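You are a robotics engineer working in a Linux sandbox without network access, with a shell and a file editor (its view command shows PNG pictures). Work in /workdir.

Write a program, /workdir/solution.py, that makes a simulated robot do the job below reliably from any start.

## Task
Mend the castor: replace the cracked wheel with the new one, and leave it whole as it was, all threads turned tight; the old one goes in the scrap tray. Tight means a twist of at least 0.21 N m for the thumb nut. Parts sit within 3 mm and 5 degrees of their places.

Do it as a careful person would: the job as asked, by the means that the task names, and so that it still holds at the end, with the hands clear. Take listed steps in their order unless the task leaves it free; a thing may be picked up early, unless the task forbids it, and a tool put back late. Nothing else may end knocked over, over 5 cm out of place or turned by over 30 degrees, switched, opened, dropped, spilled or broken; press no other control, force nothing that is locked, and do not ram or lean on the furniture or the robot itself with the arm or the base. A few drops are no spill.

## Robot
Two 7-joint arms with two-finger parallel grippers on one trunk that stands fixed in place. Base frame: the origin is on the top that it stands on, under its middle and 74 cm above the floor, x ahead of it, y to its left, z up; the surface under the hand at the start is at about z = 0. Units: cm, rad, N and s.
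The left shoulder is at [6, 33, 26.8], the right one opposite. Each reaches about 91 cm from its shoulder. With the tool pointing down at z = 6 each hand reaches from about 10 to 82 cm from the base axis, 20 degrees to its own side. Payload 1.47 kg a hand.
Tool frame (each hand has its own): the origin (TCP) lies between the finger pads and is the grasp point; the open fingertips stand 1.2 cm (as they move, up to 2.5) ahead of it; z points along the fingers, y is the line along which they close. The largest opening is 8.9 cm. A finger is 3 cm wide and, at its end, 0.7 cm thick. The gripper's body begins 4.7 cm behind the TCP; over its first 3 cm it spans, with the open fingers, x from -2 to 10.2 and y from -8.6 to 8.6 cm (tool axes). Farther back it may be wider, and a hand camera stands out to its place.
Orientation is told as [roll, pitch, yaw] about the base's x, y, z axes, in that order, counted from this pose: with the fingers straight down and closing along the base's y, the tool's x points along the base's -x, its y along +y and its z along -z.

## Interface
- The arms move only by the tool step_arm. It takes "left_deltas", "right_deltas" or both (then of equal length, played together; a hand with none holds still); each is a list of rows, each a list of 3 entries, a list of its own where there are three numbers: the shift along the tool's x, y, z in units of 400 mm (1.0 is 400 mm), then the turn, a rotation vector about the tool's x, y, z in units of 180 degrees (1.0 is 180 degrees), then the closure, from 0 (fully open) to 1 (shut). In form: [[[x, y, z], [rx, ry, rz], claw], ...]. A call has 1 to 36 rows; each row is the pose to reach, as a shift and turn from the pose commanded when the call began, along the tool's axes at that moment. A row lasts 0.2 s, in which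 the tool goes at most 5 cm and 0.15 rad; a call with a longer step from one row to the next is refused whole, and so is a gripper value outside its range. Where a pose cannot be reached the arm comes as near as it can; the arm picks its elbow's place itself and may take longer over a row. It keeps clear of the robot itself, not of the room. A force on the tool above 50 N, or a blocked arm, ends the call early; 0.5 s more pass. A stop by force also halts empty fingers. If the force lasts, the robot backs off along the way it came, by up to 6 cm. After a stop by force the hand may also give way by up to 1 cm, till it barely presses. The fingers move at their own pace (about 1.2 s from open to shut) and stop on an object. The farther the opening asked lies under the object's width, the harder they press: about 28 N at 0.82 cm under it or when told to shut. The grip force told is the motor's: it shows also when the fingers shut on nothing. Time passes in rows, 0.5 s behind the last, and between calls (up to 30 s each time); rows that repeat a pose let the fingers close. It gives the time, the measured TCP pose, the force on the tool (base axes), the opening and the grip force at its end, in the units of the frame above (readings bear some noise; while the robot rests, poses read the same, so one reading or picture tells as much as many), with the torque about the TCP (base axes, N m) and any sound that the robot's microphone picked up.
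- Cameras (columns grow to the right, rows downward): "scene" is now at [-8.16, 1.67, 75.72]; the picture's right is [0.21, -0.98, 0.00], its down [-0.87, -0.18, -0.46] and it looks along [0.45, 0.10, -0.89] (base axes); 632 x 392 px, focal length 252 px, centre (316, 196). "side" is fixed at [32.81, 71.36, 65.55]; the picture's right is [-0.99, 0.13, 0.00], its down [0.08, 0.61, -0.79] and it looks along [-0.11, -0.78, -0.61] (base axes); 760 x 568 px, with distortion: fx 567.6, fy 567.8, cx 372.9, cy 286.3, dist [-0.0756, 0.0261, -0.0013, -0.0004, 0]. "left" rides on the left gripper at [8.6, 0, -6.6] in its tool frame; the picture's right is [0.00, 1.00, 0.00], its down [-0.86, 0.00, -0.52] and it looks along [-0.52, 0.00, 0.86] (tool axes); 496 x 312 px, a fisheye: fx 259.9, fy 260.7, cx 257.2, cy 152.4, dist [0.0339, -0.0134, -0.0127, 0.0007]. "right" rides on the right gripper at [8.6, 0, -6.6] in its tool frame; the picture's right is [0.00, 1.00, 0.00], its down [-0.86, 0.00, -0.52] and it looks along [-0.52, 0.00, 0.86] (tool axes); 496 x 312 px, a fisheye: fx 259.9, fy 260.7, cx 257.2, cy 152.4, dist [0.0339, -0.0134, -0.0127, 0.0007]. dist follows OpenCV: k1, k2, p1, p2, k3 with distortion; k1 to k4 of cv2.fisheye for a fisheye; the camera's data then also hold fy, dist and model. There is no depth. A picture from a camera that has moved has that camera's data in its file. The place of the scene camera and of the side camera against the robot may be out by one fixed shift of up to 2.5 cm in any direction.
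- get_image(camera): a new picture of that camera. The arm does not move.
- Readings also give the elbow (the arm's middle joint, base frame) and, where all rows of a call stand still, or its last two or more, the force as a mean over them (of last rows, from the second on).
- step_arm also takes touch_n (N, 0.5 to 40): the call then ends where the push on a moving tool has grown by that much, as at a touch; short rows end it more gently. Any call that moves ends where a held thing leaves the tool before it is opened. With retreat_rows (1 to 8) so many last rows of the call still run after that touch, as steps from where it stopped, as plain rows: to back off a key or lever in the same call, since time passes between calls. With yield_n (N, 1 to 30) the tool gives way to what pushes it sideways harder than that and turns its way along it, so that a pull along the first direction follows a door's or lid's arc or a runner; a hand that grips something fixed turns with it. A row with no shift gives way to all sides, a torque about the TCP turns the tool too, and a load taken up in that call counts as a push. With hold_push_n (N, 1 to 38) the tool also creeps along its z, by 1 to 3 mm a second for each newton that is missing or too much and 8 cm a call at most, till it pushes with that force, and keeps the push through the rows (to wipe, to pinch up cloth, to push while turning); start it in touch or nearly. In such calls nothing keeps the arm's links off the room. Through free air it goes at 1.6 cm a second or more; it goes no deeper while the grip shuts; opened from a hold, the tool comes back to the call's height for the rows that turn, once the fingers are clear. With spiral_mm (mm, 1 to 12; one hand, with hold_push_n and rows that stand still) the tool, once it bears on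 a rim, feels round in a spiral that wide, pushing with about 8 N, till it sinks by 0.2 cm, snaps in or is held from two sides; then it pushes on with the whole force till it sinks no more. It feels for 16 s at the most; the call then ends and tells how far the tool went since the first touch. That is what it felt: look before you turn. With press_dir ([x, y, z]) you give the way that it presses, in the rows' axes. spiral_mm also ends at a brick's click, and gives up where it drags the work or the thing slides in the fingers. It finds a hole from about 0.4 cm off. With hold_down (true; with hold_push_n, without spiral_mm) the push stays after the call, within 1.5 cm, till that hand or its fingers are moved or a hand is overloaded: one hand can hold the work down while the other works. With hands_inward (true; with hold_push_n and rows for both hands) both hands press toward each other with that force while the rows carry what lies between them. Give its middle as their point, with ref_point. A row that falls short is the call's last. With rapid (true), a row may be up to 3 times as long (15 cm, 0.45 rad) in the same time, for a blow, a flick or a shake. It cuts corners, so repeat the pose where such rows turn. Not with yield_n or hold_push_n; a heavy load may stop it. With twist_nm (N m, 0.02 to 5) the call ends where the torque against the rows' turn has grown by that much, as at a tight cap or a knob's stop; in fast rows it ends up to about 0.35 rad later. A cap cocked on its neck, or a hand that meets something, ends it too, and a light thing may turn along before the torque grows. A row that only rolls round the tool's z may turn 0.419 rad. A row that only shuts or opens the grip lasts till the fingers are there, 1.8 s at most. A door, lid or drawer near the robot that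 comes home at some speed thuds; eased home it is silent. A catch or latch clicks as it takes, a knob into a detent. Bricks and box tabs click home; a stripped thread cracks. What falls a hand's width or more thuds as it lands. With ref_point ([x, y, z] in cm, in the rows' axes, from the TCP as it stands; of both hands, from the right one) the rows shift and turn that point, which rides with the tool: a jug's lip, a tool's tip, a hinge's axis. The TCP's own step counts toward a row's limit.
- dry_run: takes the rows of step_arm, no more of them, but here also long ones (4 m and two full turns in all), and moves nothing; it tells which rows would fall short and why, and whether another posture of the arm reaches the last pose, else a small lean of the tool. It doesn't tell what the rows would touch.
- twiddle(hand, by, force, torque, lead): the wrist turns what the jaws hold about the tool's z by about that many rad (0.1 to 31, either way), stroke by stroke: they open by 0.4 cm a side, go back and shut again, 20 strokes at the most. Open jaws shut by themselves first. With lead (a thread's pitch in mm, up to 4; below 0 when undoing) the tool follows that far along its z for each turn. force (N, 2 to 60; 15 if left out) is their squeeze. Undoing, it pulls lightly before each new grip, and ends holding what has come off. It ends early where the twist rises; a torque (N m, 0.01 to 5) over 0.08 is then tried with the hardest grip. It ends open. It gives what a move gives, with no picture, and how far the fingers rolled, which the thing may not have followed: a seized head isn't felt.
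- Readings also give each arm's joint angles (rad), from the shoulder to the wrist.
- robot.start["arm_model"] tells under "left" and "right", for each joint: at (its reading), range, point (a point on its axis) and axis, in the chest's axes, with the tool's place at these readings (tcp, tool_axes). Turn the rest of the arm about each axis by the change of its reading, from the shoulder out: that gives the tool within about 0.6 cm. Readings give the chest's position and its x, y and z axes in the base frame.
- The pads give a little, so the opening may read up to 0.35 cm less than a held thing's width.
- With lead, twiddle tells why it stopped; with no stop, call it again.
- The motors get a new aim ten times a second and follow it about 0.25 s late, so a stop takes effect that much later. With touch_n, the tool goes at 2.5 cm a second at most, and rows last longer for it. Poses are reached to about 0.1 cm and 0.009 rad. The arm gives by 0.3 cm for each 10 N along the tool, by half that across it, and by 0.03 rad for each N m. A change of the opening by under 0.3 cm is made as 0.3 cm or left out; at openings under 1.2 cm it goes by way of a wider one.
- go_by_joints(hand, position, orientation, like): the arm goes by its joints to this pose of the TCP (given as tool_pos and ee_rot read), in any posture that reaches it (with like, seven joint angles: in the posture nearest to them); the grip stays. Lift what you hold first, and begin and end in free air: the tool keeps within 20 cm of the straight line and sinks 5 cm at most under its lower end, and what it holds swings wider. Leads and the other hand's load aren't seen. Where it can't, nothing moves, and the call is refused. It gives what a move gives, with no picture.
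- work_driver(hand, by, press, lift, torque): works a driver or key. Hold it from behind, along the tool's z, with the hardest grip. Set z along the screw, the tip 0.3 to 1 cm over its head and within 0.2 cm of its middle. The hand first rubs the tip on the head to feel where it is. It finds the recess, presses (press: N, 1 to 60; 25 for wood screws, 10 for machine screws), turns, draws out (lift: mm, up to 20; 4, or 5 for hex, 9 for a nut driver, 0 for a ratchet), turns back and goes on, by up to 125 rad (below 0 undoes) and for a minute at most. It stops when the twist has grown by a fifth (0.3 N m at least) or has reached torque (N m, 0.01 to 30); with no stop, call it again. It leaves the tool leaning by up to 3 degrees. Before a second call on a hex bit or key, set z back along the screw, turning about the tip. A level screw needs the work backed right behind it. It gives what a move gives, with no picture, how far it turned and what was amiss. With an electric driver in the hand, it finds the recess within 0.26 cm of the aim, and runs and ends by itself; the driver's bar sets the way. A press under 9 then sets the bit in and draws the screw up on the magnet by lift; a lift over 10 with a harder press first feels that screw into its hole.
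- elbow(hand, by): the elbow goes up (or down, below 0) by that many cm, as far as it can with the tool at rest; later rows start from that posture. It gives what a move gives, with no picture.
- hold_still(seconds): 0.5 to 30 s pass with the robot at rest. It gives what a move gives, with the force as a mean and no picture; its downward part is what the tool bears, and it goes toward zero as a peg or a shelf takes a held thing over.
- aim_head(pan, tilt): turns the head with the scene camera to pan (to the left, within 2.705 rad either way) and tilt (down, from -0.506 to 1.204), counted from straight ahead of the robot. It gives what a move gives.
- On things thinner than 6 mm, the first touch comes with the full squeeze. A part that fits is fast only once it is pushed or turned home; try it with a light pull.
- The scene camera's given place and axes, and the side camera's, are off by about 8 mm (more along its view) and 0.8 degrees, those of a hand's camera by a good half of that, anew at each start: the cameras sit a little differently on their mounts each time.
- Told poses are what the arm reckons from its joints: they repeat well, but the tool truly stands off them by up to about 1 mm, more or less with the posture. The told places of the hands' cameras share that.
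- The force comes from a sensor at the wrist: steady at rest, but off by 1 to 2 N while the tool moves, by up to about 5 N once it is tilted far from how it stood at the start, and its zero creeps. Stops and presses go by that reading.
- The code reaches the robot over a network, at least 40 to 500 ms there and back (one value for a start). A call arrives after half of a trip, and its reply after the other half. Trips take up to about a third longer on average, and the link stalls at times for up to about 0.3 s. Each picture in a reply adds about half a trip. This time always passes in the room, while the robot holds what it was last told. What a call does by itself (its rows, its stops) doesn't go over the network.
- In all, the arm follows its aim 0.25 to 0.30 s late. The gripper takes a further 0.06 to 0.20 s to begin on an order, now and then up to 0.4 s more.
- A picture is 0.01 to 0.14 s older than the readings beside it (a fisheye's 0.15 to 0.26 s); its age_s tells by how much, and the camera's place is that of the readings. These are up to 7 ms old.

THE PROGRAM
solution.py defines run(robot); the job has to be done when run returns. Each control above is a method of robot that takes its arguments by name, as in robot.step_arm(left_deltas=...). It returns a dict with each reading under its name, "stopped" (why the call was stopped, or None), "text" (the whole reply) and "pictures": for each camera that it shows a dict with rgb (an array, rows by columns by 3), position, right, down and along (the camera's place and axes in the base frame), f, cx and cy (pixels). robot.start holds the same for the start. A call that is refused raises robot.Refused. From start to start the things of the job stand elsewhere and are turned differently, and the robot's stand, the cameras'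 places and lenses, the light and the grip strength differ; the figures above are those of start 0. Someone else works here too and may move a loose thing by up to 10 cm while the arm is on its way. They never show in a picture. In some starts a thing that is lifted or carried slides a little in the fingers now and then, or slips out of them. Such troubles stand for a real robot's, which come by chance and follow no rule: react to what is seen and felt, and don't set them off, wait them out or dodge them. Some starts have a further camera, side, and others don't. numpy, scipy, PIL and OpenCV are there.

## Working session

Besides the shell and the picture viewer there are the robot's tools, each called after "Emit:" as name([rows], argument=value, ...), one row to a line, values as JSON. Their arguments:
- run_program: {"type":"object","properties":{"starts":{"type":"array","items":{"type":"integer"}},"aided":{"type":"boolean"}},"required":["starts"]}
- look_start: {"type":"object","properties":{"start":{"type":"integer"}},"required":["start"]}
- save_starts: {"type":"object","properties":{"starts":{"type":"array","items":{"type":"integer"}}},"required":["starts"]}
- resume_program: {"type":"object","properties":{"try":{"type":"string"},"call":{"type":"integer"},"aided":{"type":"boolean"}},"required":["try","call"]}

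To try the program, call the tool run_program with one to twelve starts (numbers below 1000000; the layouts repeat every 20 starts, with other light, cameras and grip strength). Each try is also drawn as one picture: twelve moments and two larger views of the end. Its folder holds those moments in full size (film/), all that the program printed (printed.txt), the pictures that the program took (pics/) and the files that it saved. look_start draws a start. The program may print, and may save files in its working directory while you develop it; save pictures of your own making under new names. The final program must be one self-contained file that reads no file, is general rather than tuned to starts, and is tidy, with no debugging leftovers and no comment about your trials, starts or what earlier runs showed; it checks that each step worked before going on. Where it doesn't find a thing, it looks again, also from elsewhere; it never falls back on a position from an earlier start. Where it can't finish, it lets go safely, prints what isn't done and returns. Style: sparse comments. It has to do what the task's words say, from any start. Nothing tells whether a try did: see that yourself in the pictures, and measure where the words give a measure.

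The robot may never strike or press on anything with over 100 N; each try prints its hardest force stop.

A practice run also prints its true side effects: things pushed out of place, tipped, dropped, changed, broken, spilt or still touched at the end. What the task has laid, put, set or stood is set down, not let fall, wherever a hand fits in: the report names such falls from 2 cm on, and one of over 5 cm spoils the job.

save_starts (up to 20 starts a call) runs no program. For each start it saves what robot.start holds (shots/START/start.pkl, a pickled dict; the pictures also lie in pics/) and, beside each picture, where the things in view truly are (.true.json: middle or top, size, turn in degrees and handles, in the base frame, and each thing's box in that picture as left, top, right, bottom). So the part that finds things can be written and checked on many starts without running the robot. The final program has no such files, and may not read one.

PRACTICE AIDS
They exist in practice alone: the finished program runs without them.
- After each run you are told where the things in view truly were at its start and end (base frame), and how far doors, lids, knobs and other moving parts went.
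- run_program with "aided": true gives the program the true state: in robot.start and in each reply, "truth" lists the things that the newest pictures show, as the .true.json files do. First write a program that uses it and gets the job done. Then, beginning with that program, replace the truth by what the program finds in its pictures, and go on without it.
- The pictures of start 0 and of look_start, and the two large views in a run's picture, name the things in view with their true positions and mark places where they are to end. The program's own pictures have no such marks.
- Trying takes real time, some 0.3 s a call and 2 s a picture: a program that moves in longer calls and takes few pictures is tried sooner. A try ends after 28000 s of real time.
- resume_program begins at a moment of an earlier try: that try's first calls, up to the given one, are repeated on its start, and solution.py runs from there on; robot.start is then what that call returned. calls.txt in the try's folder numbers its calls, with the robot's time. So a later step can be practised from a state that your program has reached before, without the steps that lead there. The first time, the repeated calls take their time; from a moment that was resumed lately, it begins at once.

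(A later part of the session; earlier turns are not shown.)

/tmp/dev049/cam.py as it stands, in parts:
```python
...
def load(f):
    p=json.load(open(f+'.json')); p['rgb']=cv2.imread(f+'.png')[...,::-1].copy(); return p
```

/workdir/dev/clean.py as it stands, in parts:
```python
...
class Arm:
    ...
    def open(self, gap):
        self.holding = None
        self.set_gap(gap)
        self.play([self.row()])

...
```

```bash
cd /workdir; cat dev/head.py dev/job.py
```

```text
"""Mends the castor with the left arm and its hand camera. Lengths are in cm."""
from contextlib import suppress
from dataclasses import dataclass, replace

import cv2
import numpy as np
from scipy.ndimage import binary_opening, distance_transform_edt, label, map_coordinates, maximum_filter1d
from scipy.optimize import least_squares
from scipy.spatial import ConvexHull
from scipy.spatial.transform import Rotation


@dataclass(frozen=True)
class Part:
    name: str
    radius: float
    height: float
    width: float         # between the fingers
    opening: float       # of the fingers on their way to it
    grip: float          # TCP height over its underside
    seat: float          # height of its underside on the axle
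    lands: float         # the same where it comes to rest when slid on
    offset: float = 0.0  # of the TCP from its axis


CAP = Part('cap', 0.9, 1.8, 1.8, 4.4, 2.8, 11.9, 12.05)
NUT = Part('nut', 1.5, 1.6, 2.87, 5.0, 2.8, 10.1, 10.85)
GUARD = Part('guard', 2.5, 1.0, 4.98, 7.1, 2.47, 9.1, 9.1)
OLD_WHEEL = Part('cracked wheel', 5.0, 3.6, 3.33, 5.6, 4.85, 5.4, 5.4)
WHEEL = replace(OLD_WHEEL, name='new wheel')
UPTURNED = replace(OLD_WHEEL, width=8.3, opening=8.87, grip=2.9, offset=4.4)  # held across a chord of its tyre
WHEELS = {OLD_WHEEL, WHEEL}
RIM, RIM_HEIGHT, TYRE_HEIGHT = 3.92, 2.2, 2.4
STUD_TOP, PITCH, BORE = 13.0, 0.125, 0.4
TRAY, TRAY_HEIGHT, TRAY_FLOOR = np.array([(-8.0, -7.5), (8.0, 7.5)]), 4.0, 0.4
PLATE, PLATE_HEIGHT, BOLTS = np.array([(-6.0, -6.0), (16.3, 6.0)]), 0.9, np.array([10.1, 4.95])
FORK, FORK_HEIGHT = np.array([(2.0, -5.2), (15.6, 1.0)]), 7.3
TALL = 27.0
TIGHT = 0.32

UP = np.array([0.0, 0.0, 1.0])
DOWN = np.diag([-1.0, 1.0, -1.0])
SHOULDER = np.array([6.0, 33.0])
HOME, HOME_JOINTS = np.array([34.0, 25.0, 38.0, 2.863, 0.0]), [0.28, -0.6, 0.0, 2.12, 0.0, 1.6, 0.0]
DRAWN_UP, UPRIGHT = [0.3, -0.25, 0.0, 1.0, 0.0, 2.39, -2.7], [0.15, -0.25, 0.0, 0.55, 0.0, 1.3, -2.9]
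FULL_GAP = 8.87
WRIST_LIMIT = 2.85


SURVEY = (((42, 28), 40, 1.0), ((30, 8), 40, 0.0), ((28, -18), 40, 0.0), ((36, -4), 40, 2.6))
SECOND_SURVEY = (((45, -18), 34, 2.0), ((24, -20), 34, 1.2), ((26, 2), 34, 1.0), ((50, 12), 34, 0.0), ((40, 42), 34, 2.4))
MIDDLE = np.array([38.0, 0.0])
WRISTS = np.arange(-13, 14) * np.pi / 16
TILTS = (0, 0.25, 0.5, 0.72, 0.95, -0.3, -0.55)
FLAT_TILT, BACK_TILT, SLIGHT_TILT = 0.78, -0.6, -0.36
LOOKS = {CAP: cap_look, NUT: nut_look, GUARD: guard_look, WHEEL: wheel_look, OLD_WHEEL: wheel_look}
SURE = {CAP: 0.58, NUT: 0.58, GUARD: 0.42, WHEEL: 0.55, OLD_WHEEL: 0.55}


class Job:
    def __init__(self, robot):
        self.robot, self.arm = robot, Arm(robot)
        self.eye = self.bench = self.axle = self.yaw = None
        self.strokes, self.astray, self.missed = 0, {}, []

    # Moving

    def way_to(self, goal):
        """A clear way on which the hand spins only while upright, so that the wrist does not turn over."""
        arm = self.arm
        corners = [arm.pose, arm.unwound(goal)]
        spin = corners[1][3] - corners[0][3] - wrap(bearing(goal) - bearing(arm.pos))
        if abs(spin) > 0.3 and max(abs(arm.tilt), abs(goal[4])) > 0.1 and not arm.holding:
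            place, yaw = (arm.pos, arm.yaw) if abs(arm.tilt) <= abs(goal[4]) else (goal, corners[1][3] - spin)
            corners[1:1] = at(place, place[2], yaw), at(place, place[2], yaw + spin)
        return self.bench.route(corners, arm.span, arm.holding)

    def passable(self, way):
        return self.bench.off_walls(way) and self.arm.reaches(way)

    def best_way(self, goal):
        arm = self.arm
        ways = self.bench.carrying_routes(arm.pose, arm.unwound(goal), arm.holding)[:5] if arm.holding else []
        way = next(filter(self.passable, ways), None)
        return self.way_to(goal) if way is None else way

    def go_home(self):
        """Ends with a move by the joints, which undoes a cramped or twisted posture."""
        arm = self.arm
        with suppress(Cramped):
            arm.follow(self.way_to(HOME) if self.bench else [at(arm.pos, max(arm.pos[2], HOME[2]), arm.yaw), arm.unwound(HOME)])
        with suppress(Cramped):
            arm.height(HOME[2])
        arm.straighten()

    def travel(self, goal, rest=2):
        arm = self.arm
        with suppress(Cramped):
            arm.follow(self.best_way(goal), rest=rest)
            if arm.holding or not arm.askew:
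                return
        self.go_home()
        arm.follow(self.best_way(goal), rest=rest)

    def reaches(self, poses):
        return self.passable([*self.way_to(raised(poses[0], 3)), *map(self.arm.unwound, poses)])

    def choose(self, plans):
        """The cheapest of some (cost, poses) that the arm gets through."""
        for _ in range(min(len(plans), 40)):
            plans.sort(key=lambda plan: plan[0])
            poses = plans.pop(0)[1]
            if self.reaches(poses):
                return poses
            plans = [(cost + 1.5 * (len(other) == len(poses) and np.abs((other[-1] - poses[-1])[3:] * [1, 4]).sum() < 0.7), other)
                     for cost, other in plans]
        raise Cramped('a place is out of reach')

    # Looking

    def survey(self, stations):
        arm, views = self.arm, []
        self.go_home()
        for station in stations:
            arm.go(at(*station, 0.3), rest=2)
            views.append(arm.view())
        return views

    def calibrate(self, axle):
        views = []
        self.arm.go(at(axle, 36, easy_yaw(axle) + 0.8))
        for wrist, z in ((0.8, 26), (2.36, 17.5), (0.79, 17.5), (-0.79, 17.5), (-2.36, 17.5), (-0.6, 23)):
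            self.arm.go(at(axle, z, easy_yaw(axle) + wrist), rest=2)
            views.append(self.arm.view())
        self.axle, misfit = self.eye.calibrate(views, axle)
        if misfit > 0.8 or np.linalg.norm(self.axle - axle) > 2.5:
            raise Trouble('the axle is not clearly seen')

    def look_round(self):
        self.arm.last = park_right(self.robot)
        views = []
        for stations in (SURVEY, SECOND_SURVEY):
            views += self.survey(stations)
            eye = self.eye = self.eye or Eye(views)
            if self.axle is None:
                axle, score = eye.find(views, castor_look, MIDDLE, 45, 0.4)
                if score < 0.25:
                    continue
                self.calibrate(axle)
            wheel, wheel_score = eye.find(views, wheel_look, MIDDLE, 55, 0.4,
                                          allowed=lambda cells: np.linalg.norm(cells - self.axle, axis=-1) > 10)
            tray, turn, tray_score = eye.find_tray(views, MIDDLE, 55)
            if wheel_score > 0.6 and tray_score > 0.4:
                self.bench = Bench(eye, views, self.axle, wheel, tray, turn)
                self.yaw = self.axle_yaw()
                return self.feel_axle()
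        raise Trouble('the castor, the new wheel or the tray is not to be seen')

    def axle_yaw(self):
        """The yaw for work on the axle that keeps the hand farthest from tall things."""
        def cost(wrist):
            pose = at(self.axle, 16.5, easy_yaw(self.axle) + wrist)
            return abs(wrist + 0.6) - min(self.bench.hand_room([pose], GUARD.width), 9)
        return easy_yaw(self.axle) + min(WRISTS, key=cost)

    def views_round(self, place, z):
        """Views of a place from four sides, or from as near it as the arm gets."""
        self.arm.set_gap(FULL_GAP)
        inward, views = (MIDDLE - place) / max(np.linalg.norm(MIDDLE - place), 1), []
        wrists = np.array([-2.36, -0.79, 0.79, 2.36]) * (1 if self.arm.wrist < 0 else -1)
        for over in place + np.outer((0, 6, 12, 20), inward):
            for wrist in wrists:
                pose = at(over, z, easy_yaw(over) + wrist)
                way = self.way_to(pose)
                if within_reach(way[-1]) and self.passable(way):
                    self.travel(pose)
                    views.append(self.arm.view())
            if len(views) > 2:
                break
        return views

    def sweep(self, views, part, centre, half, step, floors, tried=(), look=None):
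        """The likeliest place of a part, the height of its underside there, and a score."""
        hits = [(*self.eye.find(views, look or LOOKS[part], centre, half, step, floor,
                                lambda cells: self.bench.likely(part, cells, floor, tried)), floor) for floor in floors]
        place, score, floor = max(hits, key=lambda hit: hit[1])
        return place, floor, score

    def confirm(self, part, place, floor, tried):
        """From near by: a part's place, the height of its underside and, of a wheel, its axis; or None."""
        if part in WHEELS:
            middle, axis, score = self.eye.find_wheel(self.views_round(place, floor + 17), np.r_[place, floor + RIM_HEIGHT])
            buried = middle[2] + 1 < self.bench.surface(middle[None, :2], -0.6, part)[0] < TALL
            return (middle[:2], middle[2] - part.height / 2, axis) if score > SURE[part] and not buried else None
        place, floor, score = self.sweep(self.views_round(place, floor + 11), part, place, 2.5, 0.12,
                                         floor + np.arange(-8, 9) * 0.3, tried)
        return (place, floor, UP) if score > SURE[part] else None

    def locate(self, part, tried):
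        """Looks for a part round where it last was and then everywhere, and checks each find."""
        last = self.astray[part]
        for stations in (None, SURVEY, SECOND_SURVEY):
            views = self.survey(stations) if stations else self.views_round(last, 22)
            for _ in range(3):
                place, floor, score = self.sweep(views, part, *((MIDDLE, 58, 0.3) if stations else (last, 32, 0.25)),
                                                 (0.0, 2.2, 7.5, 10.1, part.lands), tried, red_look if part in WHEELS else None)
                if score < 0.7 * SURE[part]:
                    break
                if found := self.confirm(part, place, floor, tried):
                    return found
                tried.append(place)
        raise Trouble(f'the {part.name} is not to be found')

    # Taking up and setting down

    def grips(self, part, place, floor=0.0, axis=UP, centre=False):
        """The best pose to take a part with; to centre it, after one across that, if there is room."""
        plans, yaws = [], easy_yaw(place) + WRISTS
        leans, cants = np.transpose([slant(axis, yaw) for yaw in yaws])
        costs = 0.1 * np.abs(WRISTS + 0.6) + 5 * cants
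        costs += sum(3 * np.cos(yaws - pose[3]) ** 4 for pose in self.missed if np.linalg.norm(pose[:2] - place) < 5)
        for tilt in TILTS:
            poses = [grip_pose(part, place, floor, yaw, tilt, lean) for yaw, lean in zip(yaws, leans)]
            rooms = [min(self.bench.hand_room([pose, backed(pose, 2.5), backed(pose, 5)], part.opening, part, bold=True), 2.0)
                     if within_reach(pose) and cant < 0.25 and -0.65 < tilt - lean < 1.15 and self.bench.off_walls([pose]) else -9
                     for pose, lean, cant in zip(poses, leans, cants)]
            for k, pose in enumerate(poses):
                cost = costs[k] + 2 * (tilt != 0) + (tilt - leans[k]) ** 2
                if rooms[k] > -2.5:
                    plans.append((cost - rooms[k] - 2 * min(rooms[k] - 0.3, 0), [pose]))
                for first in (k - 8, k + 8) if centre and tilt == 0 else ():
                    if 0 <= first < len(poses) and (room := min(rooms[min(k, first):max(k, first) + 1])) > 0.5:
                        plans.append((cost + 0.05 * abs(WRISTS[first]) - room - 1.6, [poses[first], pose]))
        return self.choose(plans)

    def grasp(self, part, pose):
        """Lowers the open fingers round a part and shuts them; tells whether it is between them."""
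        arm = self.arm
        if arm.go(pose, step=0.5, touch=7):
            return False
        arm.settle(pose, within=0.06)
        return arm.shut(part)

    def approach(self, part, pose, over=0.0):
        """Brings the open fingers near a grip, by feel where the way is not known to be clear; tells whether it worked."""
        arm, near = self.arm, backed(pose, 5.5)
        arm.set_gap(part.opening)
        self.travel(raised(near, over))
        if arm.pos[2] > near[2] + 0.5 and arm.go(near, step=1.0, rest=2, touch=5):
            self.missed.append(pose)
            arm.height(arm.pos[2] + 3)
            return False
        return True

    def pick(self, part):
        """Takes a part that stands on the table."""
        arm = self.arm
        for _ in range(4):
            place = self.bench.places[part]
            poses = self.grips(part, place, centre=part is not OLD_WHEEL)
            if not self.approach(part, poses[0]):
                continue
            seen, _, score = self.sweep([arm.view()], part, place, 3, 0.08, [0.0])
            if score < 0.65:
                seen, _, score = self.sweep(self.views_round(place, 10), part, place, 3, 0.08, [0.0])
                if score >= 0.58 and not self.approach(part, poses[0]):
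                    continue
            if score < 0.58:
                break
            self.bench.places[part] = seen
            if np.linalg.norm(seen - place) > 1.2:
                continue
            for pose in poses + np.r_[seen - place, 0, 0, 0]:
                if arm.holding:
                    arm.open(part.opening)
                    arm.go(raised(pose, 0.4))
                if not self.grasp(part, pose):
                    self.missed.append(pose)
                    break
            if arm.holding:
                del self.bench.places[part]
                return
            arm.open(part.opening)
        raise Astray(f'the {part.name} is not as it was left')

    def set_down(self, part, place, floor=0.0):
        """Stands the held part on a place; tells whether it touched down at the height that its grip leads to expect."""
        arm = self.arm
        tilt = arm.tilt * (abs(arm.tilt) > 0.1)
        poses = [grip_pose(part, place, floor, easy_yaw(place) + wrist, tilt) for wrist in WRISTS]
        pose, = self.choose([(abs(arm.unwound(pose)[3] - arm.yaw) - 2 * min(self.bench.hand_room([pose], part.opening, part), 2.5),
                              [pose]) for pose in poses if within_reach(pose)])
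        self.travel(raised(pose, 1.5), rest=0)
        if not arm.go(raised(pose, -0.9), step=0.15, touch=2.5):
            raise Trouble(f'the {part.name} met no table')
        excess = arm.pos[2] - pose[2]
        arm.open(part.opening)
        self.bench.places[part] = np.array(place)
        arm.height(arm.pos[2] + 4, step=1.5)
        return -0.1 < excess < 0.35

    def let_go(self, gap):
        """Opens the fingers, once what they hold has been lowered onto whatever is below."""
        arm = self.arm
        if arm.holding:
            with suppress(Trouble):
                arm.height(0.0, step=0.2, touch=3)
        arm.open(gap)

    # Getting back a part that has fallen or been moved

    def grab(self, part, place, floor, axis=UP):
< truncated lines 313-355 >
...(part, place, -0.1, yaw, first)
        if abs(wrist) < 0.45 and self.bench.hand_room([take], part.opening, part) > 0.5 and self.reaches([take]):
            spot = self.tilting_place(part, place, second)
        else:
            spot, take, second = self.tilting_place(part, place, first), grip_pose(part, place, -0.1, yaw), 0.0
        arm.set_gap(part.opening)
        self.travel(at(place, 6, yaw), rest=0)
        arm.go(raised(take, 3), rest=1)
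        if arm.go(take, step=0.2, touch=3):
            arm.nudge(UP * 0.2)
        if not arm.shut(part, any_way=True):
            spot = place
        else:
            arm.follow([raised(arm.pose, 2), at(place, 5, arm.yaw)], step=1.5)
            self.travel(at(spot, 5, easy_yaw(spot)), rest=0)
            arm.go(at(spot - second * heading(easy_yaw(spot)), 4.6, easy_yaw(spot), second))
            arm.height(1.2, step=0.15, touch=2.5)
        arm.open(part.opening)
        arm.follow([raised(arm.pose, 4), at(arm.pos, 7, arm.yaw)], step=1.5)
        return spot

    def stand_up(self, part, spot):
        """Turns a small part on the open table until its top is up."""
        for _ in range(12):
            found = self.inspect(part, spot)
            if found is None:
                raise Astray(f'the {part.name} has rolled away')
            self.bench.places[part], axis = found
            if axis[2] > 0.9:
                return
            spot = self.bench.places[part] = self.turn_part(part, *found)
        raise Trouble(f'the {part.name} does not stand up')

    def level(self, part, skew):
        """Carries a wheel that hangs askew to a roomy place, and tilts the hand there to set it down flat."""
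        arm = self.arm
        arm.holding = dangling(part)
        spot = self.tilting_place(part, arm.pos[:2], skew)
        self.travel(at(arm.pos, arm.pos[2], arm.yaw), rest=0)
        self.travel(at(spot, 12, easy_yaw(spot)), rest=0)
        arm.go(raised(grip_pose(part, spot, 0.0, easy_yaw(spot), skew), 6))
        arm.holding = part
        self.set_down(part, spot)
        return self.bench.places.pop(part)

    def recover_wheel(self, part, place, floor, axis):
        """Takes a wheel by its hub or, if that is underneath, by its tyre; tells whether it is ready to be carried on."""
        if axis[2] > 0.98 and floor < 0.5 and self.bench.surface(place[None], part.radius - 0.5, part)[0] == 0:
            self.bench.places[part] = place
            return True
        if axis[2] < -0.3 and part is WHEEL:
            raise Trouble('the new wheel lies upside down')
        held, axis = (UPTURNED, -axis) if axis[2] < -0.3 else (part, axis)
        if not self.grab(held, place, floor, axis):
            return False
        skew = self.arm.tilt - slant(axis, self.arm.yaw)[0]
        if part is OLD_WHEEL and max(abs(skew), abs(skew - self.arm.tilt)) < 0.33:
            return True
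        self.astray[part] = self.level(held, skew)
        return False

    def recover_small(self, part, place, floor):
        """Leaves a part upright on the open table; tells whether that worked."""
        surface = self.bench.surface(place[None], part.radius, part)[0]
        if surface == 0 and floor < 0.7:
            found = self.inspect(part, place)
            if found and found[1][2] > 0.9:
                self.bench.places[part] = found[0]
                return True
            place, floor = found[0] if found else place, 0.0
        elif floor < surface + 0.7 < PLATE_HEIGHT + 1:
            floor = self.bench.surface(place[None], 1.0, part)[0]
        spot = self.tilting_place(part, place, SLIGHT_TILT)
        if not self.grab(part, place, max(floor, 0.0)):
            return False
        self.arm.holding = dangling(part)
        self.set_down(part, spot)
        self.stand_up(part, spot)
        return True

    def retrieve(self, part):
        """Leaves a lost part at a known place on the table, or in the fingers."""
        tried = []
        for attempt in range(9):
            place, floor, axis = self.locate(part, tried)
            if np.linalg.norm(place - self.axle) < 0.6 and abs(floor - part.lands) < 0.7:
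                done = self.grab(part, self.axle, part.lands)
            elif part in WHEELS:
                done = self.recover_wheel(part, place, floor, axis)
            else:
                done = self.recover_small(part, place, floor)
            if done:
                return
            if attempt % 3 == 2 and part not in WHEELS and not self.inspect(part, place):
                tried.append(place)
        raise Trouble(f'the {part.name} could not be taken')

    # Taking apart

    def on_axle(self, z, yaw=None):
        return at(self.axle, z, self.yaw if yaw is None else yaw)

    def grip_on_axle(self, part, yaw=None):
        self.arm.set_gap(part.opening)
        self.travel(self.on_axle(17.5, yaw))
        if not self.grasp(part, self.on_axle(part.seat + part.grip, yaw)):
            raise Astray(f'the {part.name} is not on the axle')

    def feel_axle(self):
        """Shut on the fixed cap, the fingers draw the hand onto the axle along their line."""
        arm = self.arm
        for yaw in (self.yaw - np.copysign(np.pi / 2, wrap(self.yaw - easy_yaw(self.axle))), self.yaw):
            self.grip_on_axle(CAP, yaw)
            arm.nudge()
            line = arm.rot[:2, 1]
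            self.axle = self.axle + line * ((arm.pos[:2] - self.axle) @ line)
            arm.open(CAP.opening)

    def pull_cap(self):
        arm = self.arm
        for _ in range(22):
            arm.nudge(UP * 0.1)
            if arm.heard('pop') or arm.pos[2] > CAP.seat + CAP.grip + 0.8:
                arm.nudge()
                return
        raise Trouble('the cap does not come off')

    def held_fast(self):
        """A light pull on the part in the fingers; if it is loose, it stays lifted a little."""
        arm, z = self.arm, self.arm.pos[2]
        for count in range(1, 9):
            arm.nudge(UP * 0.12)
            if arm.force[2] < arm.idle_force - 3:
                arm.nudge(UP * -0.12 * count)
                return True
            if arm.pos[2] > z + 0.35:
                break
        return False

    def regrip_nut(self, wrist, z):
        arm = self.arm
        arm.open(NUT.opening)
        arm.play(arm.roll_rows(arm.wrist - wrist))
        arm.settle(self.on_axle(z, arm.yaw))
        if not arm.shut(NUT):
            raise Astray('the nut is not between the fingers')

    def unscrew(self):
        arm, z = self.arm, NUT.seat + NUT.grip
        self.grip_on_axle(NUT, easy_yaw(self.axle) - 2.7)
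        for stroke in range(1, 13):
            self.strokes = max(self.strokes, stroke)
            angle = WRIST_LIMIT - arm.wrist
            rise = angle / (2 * np.pi) * PITCH
            arm.play(arm.roll_rows(-angle, -rise))
            if arm.stopped:
                raise Trouble('the nut does not turn')
            if not self.held_fast() and self.lift_off(NUT):
                return
            z = min(z + rise, NUT.lands + NUT.grip)
            self.regrip_nut(-WRIST_LIMIT, z)
        raise Trouble('the nut does not come off')

    def lift_off(self, part):
        """Lifts the held part clear of the stud; tells whether it came."""
        return not self.arm.go(self.on_axle(STUD_TOP + part.grip + 0.8, self.arm.yaw), step=0.4, touch=12)

    def take_off(self, part):
        if part is NUT:
            self.unscrew()
        else:
            self.grip_on_axle(part)
            if part is CAP:
                self.pull_cap()
            if not self.lift_off(part):
                raise Trouble(f'the {part.name} does not come off')
        self.bench.fitted.discard(part)

    def take(self, part):
        """Gets a part into the fingers from wherever it is."""
        if part in self.astray:
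            self.retrieve(part)
            del self.astray[part]
        if part in self.bench.places:
            self.pick(part)
        elif not self.arm.holding:
            self.take_off(part)

    def carry(self, part, deliver):
        """Takes a part and delivers it, until that has worked."""
        for _ in range(9):
            try:
                self.take(part)
                if deliver():
                    return
                print(f'Trying again: the {part.name} needs a fresh grip.')
            except (Astray, Cramped) as trouble:
                print(f'Trying again: {trouble}.')
                self.bench.places.pop(part, None)
                self.bench.fitted.discard(part)
                self.astray[part] = self.arm.pos[:2]
                self.let_go(part.opening)
        raise Trouble(f'the {part.name} could not be brought to its place')

    def park(self, part):
        def deliver():
            if not self.set_down(part, place):
                self.stand_up(part, place)
            return True
        place = self.bench.free_spot(part, self.yaw)
        self.carry(part, deliver)

    def find_tray(self, empty=True):
        bench, arm = self.bench, self.arm
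        self.travel(at(bench.tray, 28, easy_yaw(bench.tray) - 0.6, 0.3))
        views = [arm.view()]
        tray, turn, score = self.eye.find_tray(views, bench.tray, 13, empty)
        for stations in (SURVEY, SECOND_SURVEY):
            if score < 0.35:
                views = self.survey(stations)
                tray, turn, score = self.eye.find_tray(views, bench.tray, 25, empty)
        if score < 0.35:
            raise Trouble('the tray is not to be found')
        bench.tray, bench.tray_turn = tray, turn
        return views

    def scrap(self):
        def deliver():
            self.set_down(self.arm.holding, self.bench.tray, TRAY_FLOOR)
            views = self.find_tray(empty=False)
            if self.eye.find(views, red_look, self.bench.tray, 3, 0.2, TRAY_FLOOR)[1] < 0.9:
                raise Astray('the cracked wheel is not in the tray')
            return True
        self.find_tray()
        self.carry(OLD_WHEEL, deliver)

    # Putting together

    def slide_on(self, part):
        """Lowers the held part over the stud; tells whether it came to rest where it should, else lifts it off."""
        arm, over, goal = self.arm, self.on_axle(STUD_TOP + part.grip + 1.2), part.lands + part.grip
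        self.travel(over, rest=0)
        arm.go(over)
        arm.settle(over)
        for _ in range(4):
            if not arm.go(at(arm.pos, goal - 0.6, self.yaw), step=0.15, touch=3):
                break
            if arm.pos[2] >= goal + 0.45:
                arm.play([arm.row()] * 4, hold_push_n=8, spiral_mm=5)
            if arm.pos[2] < goal - 0.5:  # the fingers have slid down over it
                arm.open(part.opening)
                arm.settle(self.on_axle(goal))
                if not arm.shut(part):
                    raise Astray(f'the {part.name} is not on the axle')
            if arm.pos[2] < goal + 0.45:
                return True
        if not self.lift_off(part):
            raise Astray(f'the {part.name} sticks on the axle')
        return False

    def fit(self, part, fasten=lambda: True):
        """Puts a part on the axle and fastens it; where that fails, it is set down and taken up afresh."""
        def deliver():
            if abs(self.arm.tilt) < 0.1 and self.slide_on(part):
                self.bench.fitted.add(part)
                self.arm.open(part.opening)
                if fasten():
                    return True
                self.take_off(part)
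            spot = self.bench.free_spot(part, self.yaw)
            self.set_down(part, spot)
            if part not in WHEELS:
                self.stand_up(part, spot)
            return False
        self.carry(part, deliver)
        self.arm.height(18, step=1.5)

    def screw_nut(self):
        """Tells whether the nut took the thread and got tight down on the guard."""
        arm, z, home, threaded = self.arm, NUT.lands + NUT.grip, NUT.seat + NUT.grip, False
        for stroke in range(14):
            self.regrip_nut(WRIST_LIMIT, z)
            step = 0.25 if stroke < self.strokes - 1 else 0.05
            while arm.wrist > 0.1 - WRIST_LIMIT:
                angle, wrist = min(arm.wrist + WRIST_LIMIT, 35 * step), arm.wrist
                arm.play(arm.roll_rows(angle, angle / (2 * np.pi) * PITCH, step), twist_nm=0.14)
                z -= (wrist - arm.wrist) / (2 * np.pi) * PITCH
                if arm.stopped and self.tighten():
                    arm.open(NUT.opening)
                    return z < home + 0.3
            z = max(z, home - 0.1)
            threaded = threaded or self.held_fast()
            if stroke == 3 and not threaded:
                break
        arm.open(NUT.opening)
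        return False

    def tighten(self):
        """Turns on in small steps; tells whether the twist has reached its mark."""
        arm = self.arm
        for _ in range(30):
            if arm.wrist < -WRIST_LIMIT - 0.1:
                break
            arm.nudge(turn=0.025)
            if arm.twist > TIGHT:
                return True
        return False

    def press_cap(self):
        """Presses the cap with the shut fingertips, unless it sits askew; tells whether it snapped on."""
        arm, top = self.arm, CAP.lands + CAP.height + tip_reach(0)
        arm.height(17.5, step=1.5)
        arm.shut()
        arm.settle(self.on_axle(17))
        if arm.go(self.on_axle(top - 0.7), step=0.1, touch=2.5) and arm.pos[2] < top + 0.15:
            for _ in range(26):
                arm.nudge(np.r_[np.clip(self.axle - arm.pos[:2], -0.1, 0.1), -0.1])
                if arm.heard('snap') or np.linalg.norm(arm.force) > 42:
                    break
        snapped = arm.heard('snap')
        arm.height(18, step=1)
        return snapped

    def clear_away(self):
        arm = self.arm
        self.let_go(min(arm.gap + 2.5, FULL_GAP))
        try:
            arm.go(backed(arm.pose, 5))
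            arm.height(max(arm.pos[2], 34))
        except Cramped:
            self.go_home()


def run(robot):
    job = Job(robot)
    steps = [('find the castor', job.look_round),
             ('pull off the cap', lambda: job.park(CAP)),
             ('undo the nut', lambda: job.park(NUT)),
             ('take off the guard', lambda: job.park(GUARD)),
             ('put the cracked wheel in the tray', job.scrap),
             ('fit the new wheel', lambda: job.fit(WHEEL)),
             ('fit the guard', lambda: job.fit(GUARD)),
             ('tighten the nut', lambda: job.fit(NUT, job.screw_nut)),
             ('press on the cap', lambda: job.fit(CAP, job.press_cap))]
    try:
        while steps:
            steps[0][1]()
            steps.pop(0)
        print('The castor is mended.')
    except (Trouble, robot.Refused) as trouble:
        print(f'Stopped: {trouble}. Not done: {"; ".join(name for name, _ in steps)}.')
    try:
        job.clear_away()
    except (Trouble, robot.Refused) as trouble:
        print(f'The hand may not be clear: {trouble}.')
```

```bash
cd /workdir; cat dev/motion.py dev/bench.py; cat dev/ev.sh; nproc
```

```text
class Trouble(Exception):
    """A step did not work."""


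class Cramped(Trouble):
    """The arm fell short of a pose."""


class Astray(Trouble):
    """A part has left the fingers, or is not where it should be."""


def wrap(angle):
    return (angle + np.pi) % (2 * np.pi) - np.pi


def unit(vector):
    return vector / (np.linalg.norm(vector) + 1e-12)


def at(place, z, yaw, tilt=0.0):
    """A pose of the TCP."""
    return np.array([place[0], place[1], z, yaw, tilt], float)


def spokes(count):
    angles = np.arange(count) * 2 * np.pi / count
    return np.stack([np.cos(angles), np.sin(angles)], -1)


def lifted(xy, z):
    return np.concatenate([xy, np.full(xy.shape[:-1] + (1,), float(z))], -1)


def attitude(yaw, tilt=0.0):
    """Tool axes; a positive tilt lifts the camera's side of the hand."""
    ahead = np.r_[heading(yaw), 0]
    return np.stack([np.cos(tilt) * ahead + np.sin(tilt) * UP, np.cross(ahead, UP),
                     np.sin(tilt) * ahead - np.cos(tilt) * UP], -1)


def bearing(pos):
    return np.arctan2(pos[1] - SHOULDER[1], pos[0] - SHOULDER[0])


def heading(yaw):
    """The way from the TCP to the camera's side."""
    return -np.array([np.cos(yaw), np.sin(yaw)])


def easy_yaw(pos):
    """The yaw with the wrist in the middle of its range and the camera on the far side."""
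    return wrap(bearing(pos) + np.pi)


def within_reach(pose):
    wrist = pose[:3] - 24 * attitude(*pose[3:])[:, 2]
    return np.linalg.norm(wrist[:2] - SHOULDER) < (68.5 if pose[4] == 0 else 67)


def tip_reach(gap):
    """How far the fingertips stand ahead of the TCP at this opening."""
    return float(np.interp(gap, [0, 1.8, 3.07, 4.41, 5.8, 7.08, 8.87], [2.46, 2.53, 2.49, 2.36, 2.13, 1.85, 1.23]))


def hand_points(pose, gap):
    """Points on the outside of the fingers, the hand and the wrist; all but the fingers' are set a little low."""
    tip, half = tip_reach(gap), gap / 2
    fingers = [(x, side * (half + y), z) for x in (-1.5, 0, 1.5) for side in (-1, 1)
               for y, z in ((0, tip), (0.7, tip), (1.4, -1.2))]
    body = [(x, y, -4.7) for x in (-2, 2) for y in np.linspace(-1, 1, 7) * min(5.2 + half, 8.6)]
    body += [(x, y, z) for x, z in ((-5.7, -8.3), (-5.7, -14), (5.5, -9), (9, -4.7), (10.8, -7.5)) for y in (-2, 2)]
    rot = attitude(*pose[3:])
    inward = (rot.T @ np.r_[SHOULDER - pose[:2], 0])[:2]
    wrist = np.vstack([4.2 * spokes(6), 8 * (inward / np.linalg.norm(inward) + spokes(10))])
    body = np.vstack([body, lifted(wrist, -19), lifted(wrist, -29)])
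    return pose[:3] + np.vstack([fingers @ rot.T, body @ rot.T - 0.5 * UP])


def slant(axis, yaw):
    """How far an axis leans about the fingers' closing line, and how far along it."""
    local = axis @ attitude(yaw)
    return np.arctan2(-local[0], -local[2]), abs(local[1])


def grip_pose(part, place, floor, yaw, tilt=0.0, lean=0.0):
    """The pose that has a part between the fingertips."""
    skew, middle = tilt - lean, np.r_[place, floor + part.height / 2]
    above = part.grip - part.height / 2 + tip_reach(part.width) * (np.cos(skew) - 1) + 1.5 * abs(np.sin(skew))
    return np.r_[middle + attitude(yaw, lean) @ [part.offset - 0.95 * skew, 0, -above], yaw, tilt]


def dangling(part):
    """The room that a part may need under the fingers when it is held any way round."""
    return replace(part, grip=part.grip + part.offset + part.radius - part.height / 2)


def backed(pose, by):
    """The pose this far back along the fingers."""
    return pose - np.r_[by * attitude(*pose[3:])[:, 2], 0, 0]


def raised(pose, by):
    return pose + [0, 0, by, 0, 0]


def forward(model, joints, chest):
    """TCP place and tool axes of an arm at these joint angles."""
    turn, shift = np.eye(3), np.zeros(3)
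    for point, axis, zero, angle in zip(model['point'], model['axis'], model['at'], joints):
        step = Rotation.from_rotvec(np.array(axis) / np.linalg.norm(axis) * (angle - zero)).as_matrix()
        shift = shift + turn @ (point - step @ point)
        turn = turn @ step
    return turn @ model['tcp'] + shift + chest, turn @ np.array(model['tool_axes']).T


class Arm:
    """The left arm, moved in base coordinates."""

    def __init__(self, robot):
        self.robot, self.last = robot, robot.start
        self.claw, self.holding, self.held_gap, self.idle_force = 0.0, None, 0.0, 0.0

    pos = property(lambda self: np.array(self.last['left_tool_pos'], float))
    rot = property(lambda self: Rotation.from_euler('xyz', self.last['left_ee_rot']).as_matrix() @ DOWN)
    yaw = property(lambda self: float(np.arctan2(-self.rot[0, 1], self.rot[1, 1])))
    tilt = property(lambda self: float(np.arctan2(self.rot[2, 0], -self.rot[2, 2])))
    pose = property(lambda self: np.r_[self.pos, self.yaw, self.tilt])
    gap = property(lambda self: self.last['left_finger_gap'])
    span = property(lambda self: max(self.gap, (1 - self.claw) * FULL_GAP))
    force = property(lambda self: np.array(self.last['left_contact_force'], float))
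    twist = property(lambda self: self.last['left_moment'][2])
    wrist = property(lambda self: self.last['left_joint angles'][6])
    askew = property(lambda self: abs(self.tilt) < 0.1 and abs(self.last['left_joint angles'][4]) > 1.1)
    stopped = property(lambda self: bool(self.last['stopped']))

    def heard(self, sound):
        return any(line.startswith('heard') and sound in line for line in self.last['text'].split('\n'))

    def row(self, shift=(0, 0, 0), turn=(0, 0, 0)):
        return [[float(v) / 40 for v in shift], [float(v) / np.pi for v in turn], float(self.claw)]

    def play(self, rows, **options):
        self.last = self.robot.step_arm(left_deltas=rows, **options)
        if self.holding and (self.gap < 0.6 * self.held_gap or 'left the tool' in (self.last['stopped'] or '')):
            part, self.holding = self.holding, None
            raise Astray(f'the {part.name} left the fingers')

    def unwound(self, pose):
        """The same pose, with the yaw that the wrist gets to without passing its stop."""
        turn, swing = wrap(pose[3] - self.yaw), wrap(bearing(pose) - bearing(self.pos))
        if abs(turn) + abs(swing) > 0.3:
            turn = wrap(self.wrist + turn - swing) - self.wrist + swing
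        return at(pose, pose[2], self.yaw + turn, pose[4])

    def steps(self, way, step):
        """Evenly timed poses from here along a way."""
        way = np.vstack([self.pose, way])
        legs = np.diff(way, axis=0)
        time = np.maximum(np.linalg.norm(legs[:, :3], axis=1) / step, np.linalg.norm(legs[:, 3:], axis=1) / 0.135)
        time = np.r_[0, np.cumsum(time + 1e-6)]
        ticks = np.linspace(0, time[-1], int(np.ceil(time[-1])) + 1)[1:]
        return np.stack([np.interp(ticks, time, column) for column in way.T], -1)

    def rows(self, poses):
        """Rows for poses in turn; their rotation vectors grow on past half a turn."""
        back, rows, turn = self.rot.T, [], np.zeros(3)
        for pose in poses:
            short = Rotation.from_matrix(back @ attitude(*pose[3:])).as_rotvec()
            turn = min(short, short - 2 * np.pi * unit(short), key=lambda vector: np.linalg.norm(vector - turn))
            rows.append(self.row(back @ (pose[:3] - self.pos), turn))
        return rows

    def follow(self, way, step=3.0, rest=0, touch=None):
        """Moves through poses; returns True if it ended at a touch."""
        poses = self.steps(way, step)
        while len(poses):
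            count = min(33, int(np.sum(np.abs(poses[:, 3:] - poses[0, 3:]).sum(1) < 2.85)))
            rows, goal, poses = self.rows(poses[:count]), poses[count - 1], poses[count:]
            self.play(rows + rows[-1:] * (0 if len(poses) else rest), **({'touch_n': touch} if touch else {}))
            if self.stopped:
                if touch and 'as was asked' in self.last['stopped']:
                    return True
                if self.holding:
                    raise Astray(f'the {self.holding.name} has caught on something')
                raise Trouble(self.last['stopped'])
            if 'out of reach' in self.last['text'] and np.linalg.norm(goal[:3] - self.pos) > 0.4:
                raise Cramped('a pose is out of reach')
        return False

    def go(self, pose, **options):
        return self.follow([self.unwound(pose)], **options)

    def height(self, z, **options):
        """Moves straight up or down."""
        return self.go(at(self.pos, z, self.yaw, self.tilt), **options)

    def settle(self, pose, within=0.035):
        for _ in range(4):
            if np.linalg.norm((pose[:3] - self.pos) * [1, 1, 0.5]) < within:
                return
            self.go(pose, step=1.0)

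    def straighten(self):
        """Goes home by the joints, which brings elbow and wrist back into the upright plane through the shoulder."""
        orientation = Rotation.from_matrix(attitude(*HOME[3:]) @ DOWN).as_euler('xyz').tolist()
        with suppress(self.robot.Refused):
            self.last = self.robot.go_by_joints(hand='left', position=HOME[:3].tolist(), orientation=orientation, like=HOME_JOINTS)
        if self.stopped:
            raise Trouble(self.last['stopped'])

    def roll_rows(self, angle, advance=0.0, step=0.41):
        count = int(max(1, np.ceil(abs(angle) / step)))
        return [self.row((0, 0, advance * k / count), (0, 0, angle * k / count)) for k in range(1, count + 1)]

    def nudge(self, shift=(0, 0, 0), turn=0.0):
        """A small step in base axes from the commanded pose, with the force read at rest."""
        self.play([self.row(self.rot.T @ shift, (0, 0, turn))] * 3)

    def set_gap(self, gap):
        self.claw = float(np.clip(1 - gap / FULL_GAP, 0, 1))

    def open(self, gap):
        self.holding = None
        self.set_gap(gap)
        self.play([self.row()])

    def shut(self, part=None, any_way=False):
        """Shuts the fingers; tells whether they hold the part, by its usual width or any way round."""
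        self.claw, self.idle_force = 1.0, self.force[2]
        self.play([self.row()])
        fits = part and (abs(self.gap - part.width) < 0.3 or any_way and part.height / 2 < self.gap < part.width + 0.9)
        self.holding, self.held_gap = part if fits else None, self.gap
        return self.holding is not None

    def reaches(self, way):
        poses = self.steps(way, 4.0)
        poses = poses[np.linspace(0, len(poses) - 1, min(len(poses), 36)).astype(int)]
        return self.robot.dry_run(left_deltas=self.rows(poses))['text'].startswith('every row')

    def view(self):
        return View(self.robot.get_image(camera='left')['pictures']['left'], self.pos, self.rot, self.gap)


def park_right(robot):
    """Stands the right arm upright over its foot. Going by the joints, hand down at first, keeps it off the walls."""
    reply = robot.start
    model, chest, start = reply['arm_model']['right'], np.array(reply['chest position']), reply['right_joint angles']
    for joints in (np.mean([start, DRAWN_UP], 0).tolist(), DRAWN_UP, UPRIGHT):
        pos, rot = forward(model, joints, chest)
        with suppress(robot.Refused):
            reply = robot.go_by_joints(hand='right', position=pos.tolist(), like=joints,
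                                       orientation=Rotation.from_matrix(rot @ DOWN).as_euler('xyz').tolist())
        if reply['stopped']:
            raise Trouble(reply['stopped'])
    if reply['right_tool_pos'][2] < 55:
        raise Trouble('the right arm cannot be stood aside')
    return reply


class Bench:
    """A plan of the table: the castor, the tray and the loose parts; all else that isn't bare counts as tall."""

    def __init__(self, eye, views, axle, wheel, tray, tray_turn):
        self.axle, self.tray, self.tray_turn = axle, tray, tray_turn
        self.fitted, self.places = {OLD_WHEEL, GUARD, NUT, CAP}, {WHEEL: wheel}
        near = grid(axle, 20, 0.5)
        plate = eye.plan(views, blue, near, PLATE_HEIGHT)[0]
        self.turn = max(np.radians(np.arange(0, 360, 2)), key=lambda turn: plate[outside(near - axle, turn, PLATE) < 0].sum())
        cells = self.cells = grid((35, 0), 70, 0.5)
        free = (eye.plan(views, bare, cells, 0)[0] > 0.6) & (eye.plan(views, seam, cells, 0)[0] < 0.5)
        free |= ((outside(cells - axle, self.turn, PLATE) < 2.5) | (np.linalg.norm(cells - wheel, axis=-1) < 7.5)
                 | (outside(cells - tray, tray_turn, TRAY) < 3.5))
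        regions = label(free)[0]
        taken = binary_opening(regions != regions[tuple(np.round((axle - cells[0, 0]) / 0.5).astype(int))], np.ones((4, 4)))
        blobs = label(taken)[0]
        taken &= np.bincount(blobs.ravel())[blobs] > 120
        self.room = 0.5 * (distance_transform_edt(~taken) - distance_transform_edt(taken)) + 0.5
        self.walls = ConvexHull(np.vstack([cells[~taken], [(-20, -60), (-20, 60)]])).equations

    def solids(self, points, but=None):
        """For each thing, how far outside its outline the points are, and the heights that it spans."""
        offsets, in_tray = points - self.axle, outside(points - self.tray, self.tray_turn, TRAY)
        radius = np.linalg.norm(offsets, axis=-1)
        yield np.full(radius.shape, -9.0), -99, 0.0
        yield map_coordinates(self.room, np.moveaxis(points - self.cells[0, 0], -1, 0) / 0.5, order=1, mode='nearest'), 0, TALL
        yield in_tray, 0, TRAY_FLOOR
        yield np.abs(in_tray) - 0.2, 0, TRAY_HEIGHT
        yield outside(offsets, self.turn, PLATE), 0, PLATE_HEIGHT
        yield outside(offsets, self.turn, FORK), 0, FORK_HEIGHT
        yield radius - 2.6, 0, WHEEL.seat
        yield radius - 0.4, 0, STUD_TOP
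        stands = [(part, radius, part.seat) for part in self.fitted]
        stands += [(part, np.linalg.norm(points - place, axis=-1), 0.0) for part, place in self.places.items()]
        for part, distance, floor in stands:
            if part is not but:
                yield distance - part.radius, floor, floor + min(part.height, TYRE_HEIGHT)
                yield distance - part.width / 2, floor, floor + part.height

    def surface(self, places, margin=0.0, but=None):
        """The height of the highest thing within a margin of each place."""
        return np.max([np.where(distance < margin, top, 0) for distance, _, top in self.solids(places, but)], 0)

    def hand_room(self, poses, gap, but=None, bold=False):
        """How far sideways the hand stays from anything at its height; bold, it counts on tall things leaning away."""
        points, rooms = np.vstack([hand_points(pose, gap) for pose in poses]), []
        for distance, low, top in self.solids(points[:, :2], but):
            if bold and top == TALL:
                distance = np.maximum(distance, np.minimum(distance + 0.6 * points[:, 2], 0.1 * distance))
            rooms.append(np.where((low - 0.3 < points[:, 2]) & (points[:, 2] < top), distance, 99).min())
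        return min(rooms)

    def off_walls(self, poses):
        """Whether the hand stays within the outline of the table that has been seen."""
        points = np.vstack([hand_points(pose, FULL_GAP)[:, :2] for pose in poses])
        return (points @ self.walls[:, :2].T + self.walls[:, 2]).max() < 1

    def profile(self, line, gap, held):
        """The least TCP heights along a line of poses that clear everything, without dips."""
        points = np.array([hand_points(pose, gap) for pose in line])
        if held:
            underside = np.vstack([[(0, 0)], held.radius * spokes(14), held.radius * spokes(7) / 2])
            points = np.hstack([points, [pose[:3] - grip_pose(held, np.zeros(2), 0, *pose[3:])[:3] + lifted(underside, 0)
                                         for pose in line]])
        margin = 1.4 if held else 2.0
        need = line[:, 2] + (self.surface(points[..., :2], margin, held) + margin - points[..., 2]).max(1)
        need = maximum_filter1d(need, 3, mode='nearest')
        return np.minimum(np.maximum.accumulate(need), np.maximum.accumulate(need[::-1])[::-1])

    def route(self, corners, gap, held=None):
        """A way through poses, ending at the last or at the lowest clear one over it. With a part held it keeps low."""
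        line = np.vstack([np.linspace(start, end, 3 + int(np.linalg.norm((end - start) * [0.8, 0.8, 0, 8, 8])))
                          for start, end in zip(corners, corners[1:])])
        need = self.profile(line, gap, held)
        line[:, 2] = need if held else np.maximum(need, line[:, 2])
        line[0, 2] = max(line[0, 2], corners[0][2])
        return np.vstack([line, raised(corners[-1], max(line[-1, 2] - corners[-1][2], 0))])

    def exposure(self, way, held):
        """Grows with a way's length, and more where the part hangs high, over other things or toward the table's edge."""
        over, height = self.surface(way[1:, :2], held.radius, held) > 2, way[1:, 2] - held.grip
        risk = (height ** 2 / 30 + over * (3 + height)) * (1 + ramp(way[1:, 0] - self.axle[0], 0, -6))
        return np.linalg.norm(np.diff(way[:, :3], axis=0), axis=1) @ (0.5 + risk)

    def carrying_routes(self, start, goal, held):
        """The straight way and ways round one or two corners, the least exposed first."""
        line, detours, ways = (goal - start)[:2], [[]], []
        if np.linalg.norm(line) > 10:
            detours += [[corner] for end in (start, goal) for corner in end[:2] + 16 * spokes(10)]
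            detours += [start[:2] + np.outer(shares, line) + side * turned(unit(line), np.pi / 2)
                        for side in (-17, -13.5, -10, 10, 13.5, 17) for shares in ((0, 0.45), (0, 0.6), (0.5, 1), (0.2, 0.8))]
        for corners in detours:
            places = np.array([start[:2], *corners, goal[:2]])
            covered = np.r_[0, np.cumsum(np.linalg.norm(np.diff(places, axis=0), axis=1) + 1e-6)]
            poses = np.c_[places, start[2:] + np.outer(covered / covered[-1], (goal - start)[2:])]
            if all(within_reach(pose) and pose[0] > 12 and np.linalg.norm(pose[:2] - SHOULDER) > 18 for pose in poses[1:-1]):
                ways.append(self.route(poses, held.width, held))
        return sorted(ways, key=lambda way: self.exposure(way, held))

    def roomy_spots(self, part, near, count):
        """Places with room for the hand all round, the nearest first, and how crowded each still is."""
        cells = self.cells[::6, ::6].reshape(-1, 2)
        crowding = np.maximum(np.abs(np.linalg.norm(cells - SHOULDER, axis=-1) - 46) - 15, 0)
        crowding += np.maximum(20 - cells[:, 0], 0) + np.maximum(27 - np.linalg.norm(cells - SHOULDER * [1, -1], axis=-1), 0)
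        for distance, _, top in self.solids(cells, part):
            crowding += (top > 0) * np.maximum((12 if top > 7 else part.radius + 6) - distance, 0)
        order = np.argsort(np.linalg.norm(cells - near, axis=-1) + 10 * crowding)[:count]
        return zip(cells[order], crowding[order])

    def free_spot(self, part, yaw):
        """A roomy place with a short, low way to it from the axle."""
        def cost(spot):
            way = self.route([at(self.axle, 0, yaw), at(spot[0], 0, yaw)], part.width, part)
            return self.exposure(way, part) + 30 * spot[1]
        return min(self.roomy_spots(part, self.axle, 16), key=cost)[0]

    def likely(self, part, cells, floor, tried):
        """How well each cell will do for a fallen part whose underside is at this height."""
        low, high = self.surface(cells, -0.6, part), self.surface(cells, part.radius, part)
        weight = 1.0 * (low - 1.2 < floor) * (floor < np.where(high < TALL, high, low) + max(part.radius, 1.6))
        wheels = [self.axle if wheel in self.fitted else self.places.get(wheel) for wheel in WHEELS - {part}]
        wheels = [place for place in wheels if place is not None]
        for place in [*tried, *(wheels if part in WHEELS else ())]:
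            weight *= np.linalg.norm(cells - place, axis=-1) > part.radius + 0.5
        if part is CAP and floor < 10:
            local = turned(cells - self.axle, self.turn)
            alike = np.linalg.norm(np.abs(local - PLATE.mean(0)) - BOLTS, axis=-1) < 1.3
            alike |= (outside(cells - self.axle, self.turn, FORK) < 0.3) & (np.linalg.norm(local, axis=-1) > 5)
            alike |= (floor > 1.5) & (np.abs(outside(cells - self.tray, self.tray_turn, TRAY) + 0.4) < 1.6)
            for place in wheels:
                alike |= np.linalg.norm(cells - place, axis=-1) < 1.6
            weight *= 1 - 0.6 * alike
        return weight
#!/bin/sh
for d in /workdir/runs/$1_start*; do echo "== $(basename $d): $(tail -1 $d/printed.txt | cut -c1-50) spirals $(grep -c spiral_mm $d/log.txt) resets $(grep -c go_by_joints $d/calls.txt)"; grep "left the tool\|^!\|REFUSED\|out of reach, appr\|thud\|crack\b\|Error\|leant" $d/log.txt | grep -v "^!!.*left the fingers" | sed -e 's/ r=\[[^]]*\]//' -e 's/; the commanded pose[^T]*/ /' -e 's/ Mz=[^ ]*//' -e 's/ j7=.* ez=[^ ]*//' -e 's/ F=\[[^]]*\]//' -e 's/stopped in row [0-9]* (left hand)//' | uniq | cut -c1-${2:-200}; done
2
```

```bash
cd /workdir; sed -n 262,312p dev/job.py; cat /tmp/lint.py | head -40; python3 - <<'E'
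import pickle
C=pickle.load(open('/tmp/inspects.pkl','rb'))
print(len(C), C[0].keys())
import collections
print(collections.Counter(c['part'] for c in C))
E
```

```text
    # Getting back a part that has fallen or been moved

    def grab(self, part, place, floor, axis=UP):
        """Takes a part however it lies; tells whether it came."""
        arm = self.arm
        pose, = self.grips(part, place, floor, axis)
        if not self.approach(part, pose, 4 * (part.radius > 4)):
            return False
        with suppress(Cramped):
            if arm.go(pose, step=0.3, touch=4):
                arm.nudge(UP * 0.2)
        stuck = not arm.shut(part, any_way=True) or arm.go(backed(arm.pose, 2.5), step=0.4, touch=10)
        if not stuck and np.linalg.norm(place - self.axle) < part.radius:
            stuck = arm.height(max(arm.pos[2], STUD_TOP + part.grip + 0.8), step=0.4, touch=12)
        if stuck:
            self.missed.append(pose)
            arm.open(part.opening)
            arm.go(backed(arm.pose, 4), step=1.5, touch=10)
        return not stuck

    def tilting_place(self, part, near, tilt):
        """A place with room to tilt the hand this far, in the plane of the arm."""
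        plans = []
        for place, crowding in self.bench.roomy_spots(part, near, 150):
            poses = [grip_pose(part, place, 0.0, easy_yaw(place), angle) for angle in (0.0, tilt)]
            room = min(self.bench.hand_room(poses, part.opening, part), 5)
            if room > 1.5 and all(map(within_reach, poses)):
                cramp = max(42 + 6 * tilt - np.linalg.norm(place - SHOULDER), 0)
                plans.append((0.06 * np.linalg.norm(place - near) + crowding + 0.3 * cramp - 0.5 * room, poses))
        return self.choose(plans)[0][:2]

    def inspect(self, part, place):
        """Where a small part lies on the table and which way its top points, or None."""
        views = self.views_round(place, 4.0)
        place, _, score = self.sweep(views, part, place, 5, 0.1, (-0.3, 0.0, 0.3, part.radius - part.height / 2))
        place, axis, fit = self.eye.find_pose(views, part, place)
        return (place, axis) if score > 0.7 * SURE[part] and fit > 2.2 else None

    def turn_part(self, part, place, axis):
        """Takes the part at one tilt of the hand and sets it down at another, or first lines it up for that."""
        arm, inverted = self.arm, axis[2] < -0.9
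        wrist = 0.0 if inverted else wrap(np.arctan2(-axis[1], -axis[0]) - easy_yaw(place))
        wrist = wrap(2 * wrist) / 2 if part is GUARD else wrist
        yaw = easy_yaw(place) + np.clip(wrist, -WRIST_LIMIT, WRIST_LIMIT)
        first, second = (FLAT_TILT, BACK_TILT) if inverted else (SLIGHT_TILT, FLAT_TILT)
        take = grip_pose(part, place, -0.1, yaw, first)
        if abs(wrist) < 0.45 and self.bench.hand_room([take], part.opening, part) > 0.5 and self.reaches([take]):
            spot = self.tilting_place(part, place, second)
        else:
            spot, take, second = self.tilting_place(part, place, first), grip_pose(part, place, -0.1, yaw), 0.0
import ast,re,collections
s=open('/workdir/solution.py').read(); t=ast.parse(s)
words=collections.Counter(re.findall(r'[A-Za-z_]\w*',s))
names=set()
for n in ast.walk(t):
    if isinstance(n,(ast.FunctionDef,ast.ClassDef)): names.add(n.name)
    if isinstance(n,ast.Name) and isinstance(n.ctx,ast.Store): names.add(n.id)
    if isinstance(n,ast.Attribute) and isinstance(n.ctx,ast.Store): names.add(n.attr)
    if isinstance(n,ast.alias): names.add(n.asname or n.name)
print('once:',[n for n in names if words[n]<2])
for f in ast.walk(t):
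    if isinstance(f,ast.FunctionDef):
        st={n.id for n in ast.walk(f) if isinstance(n,ast.Name) and isinstance(n.ctx,ast.Store)}|{a.arg for a in f.args.args}
        ld={n.id for n in ast.walk(f) if isinstance(n,ast.Name) and isinstance(n.ctx,ast.Load)}
        if st-ld-{'_','self'}: print(f.name,st-ld-{'_','self'})
print('longest',max(map(len,s.split('\n'))),sum(len(l)>125 for l in s.split('\n')), 'truth' in s, 'open(' in s.replace('.open(','').replace('def open(',''))
231 dict_keys(['run', 'part', 'place', 'mount', 'table', 'shots', 'truth', 'pics', 'seen', 'score', 'old'])
Counter({'cap': 111, 'nut': 86, 'guard': 34})
```

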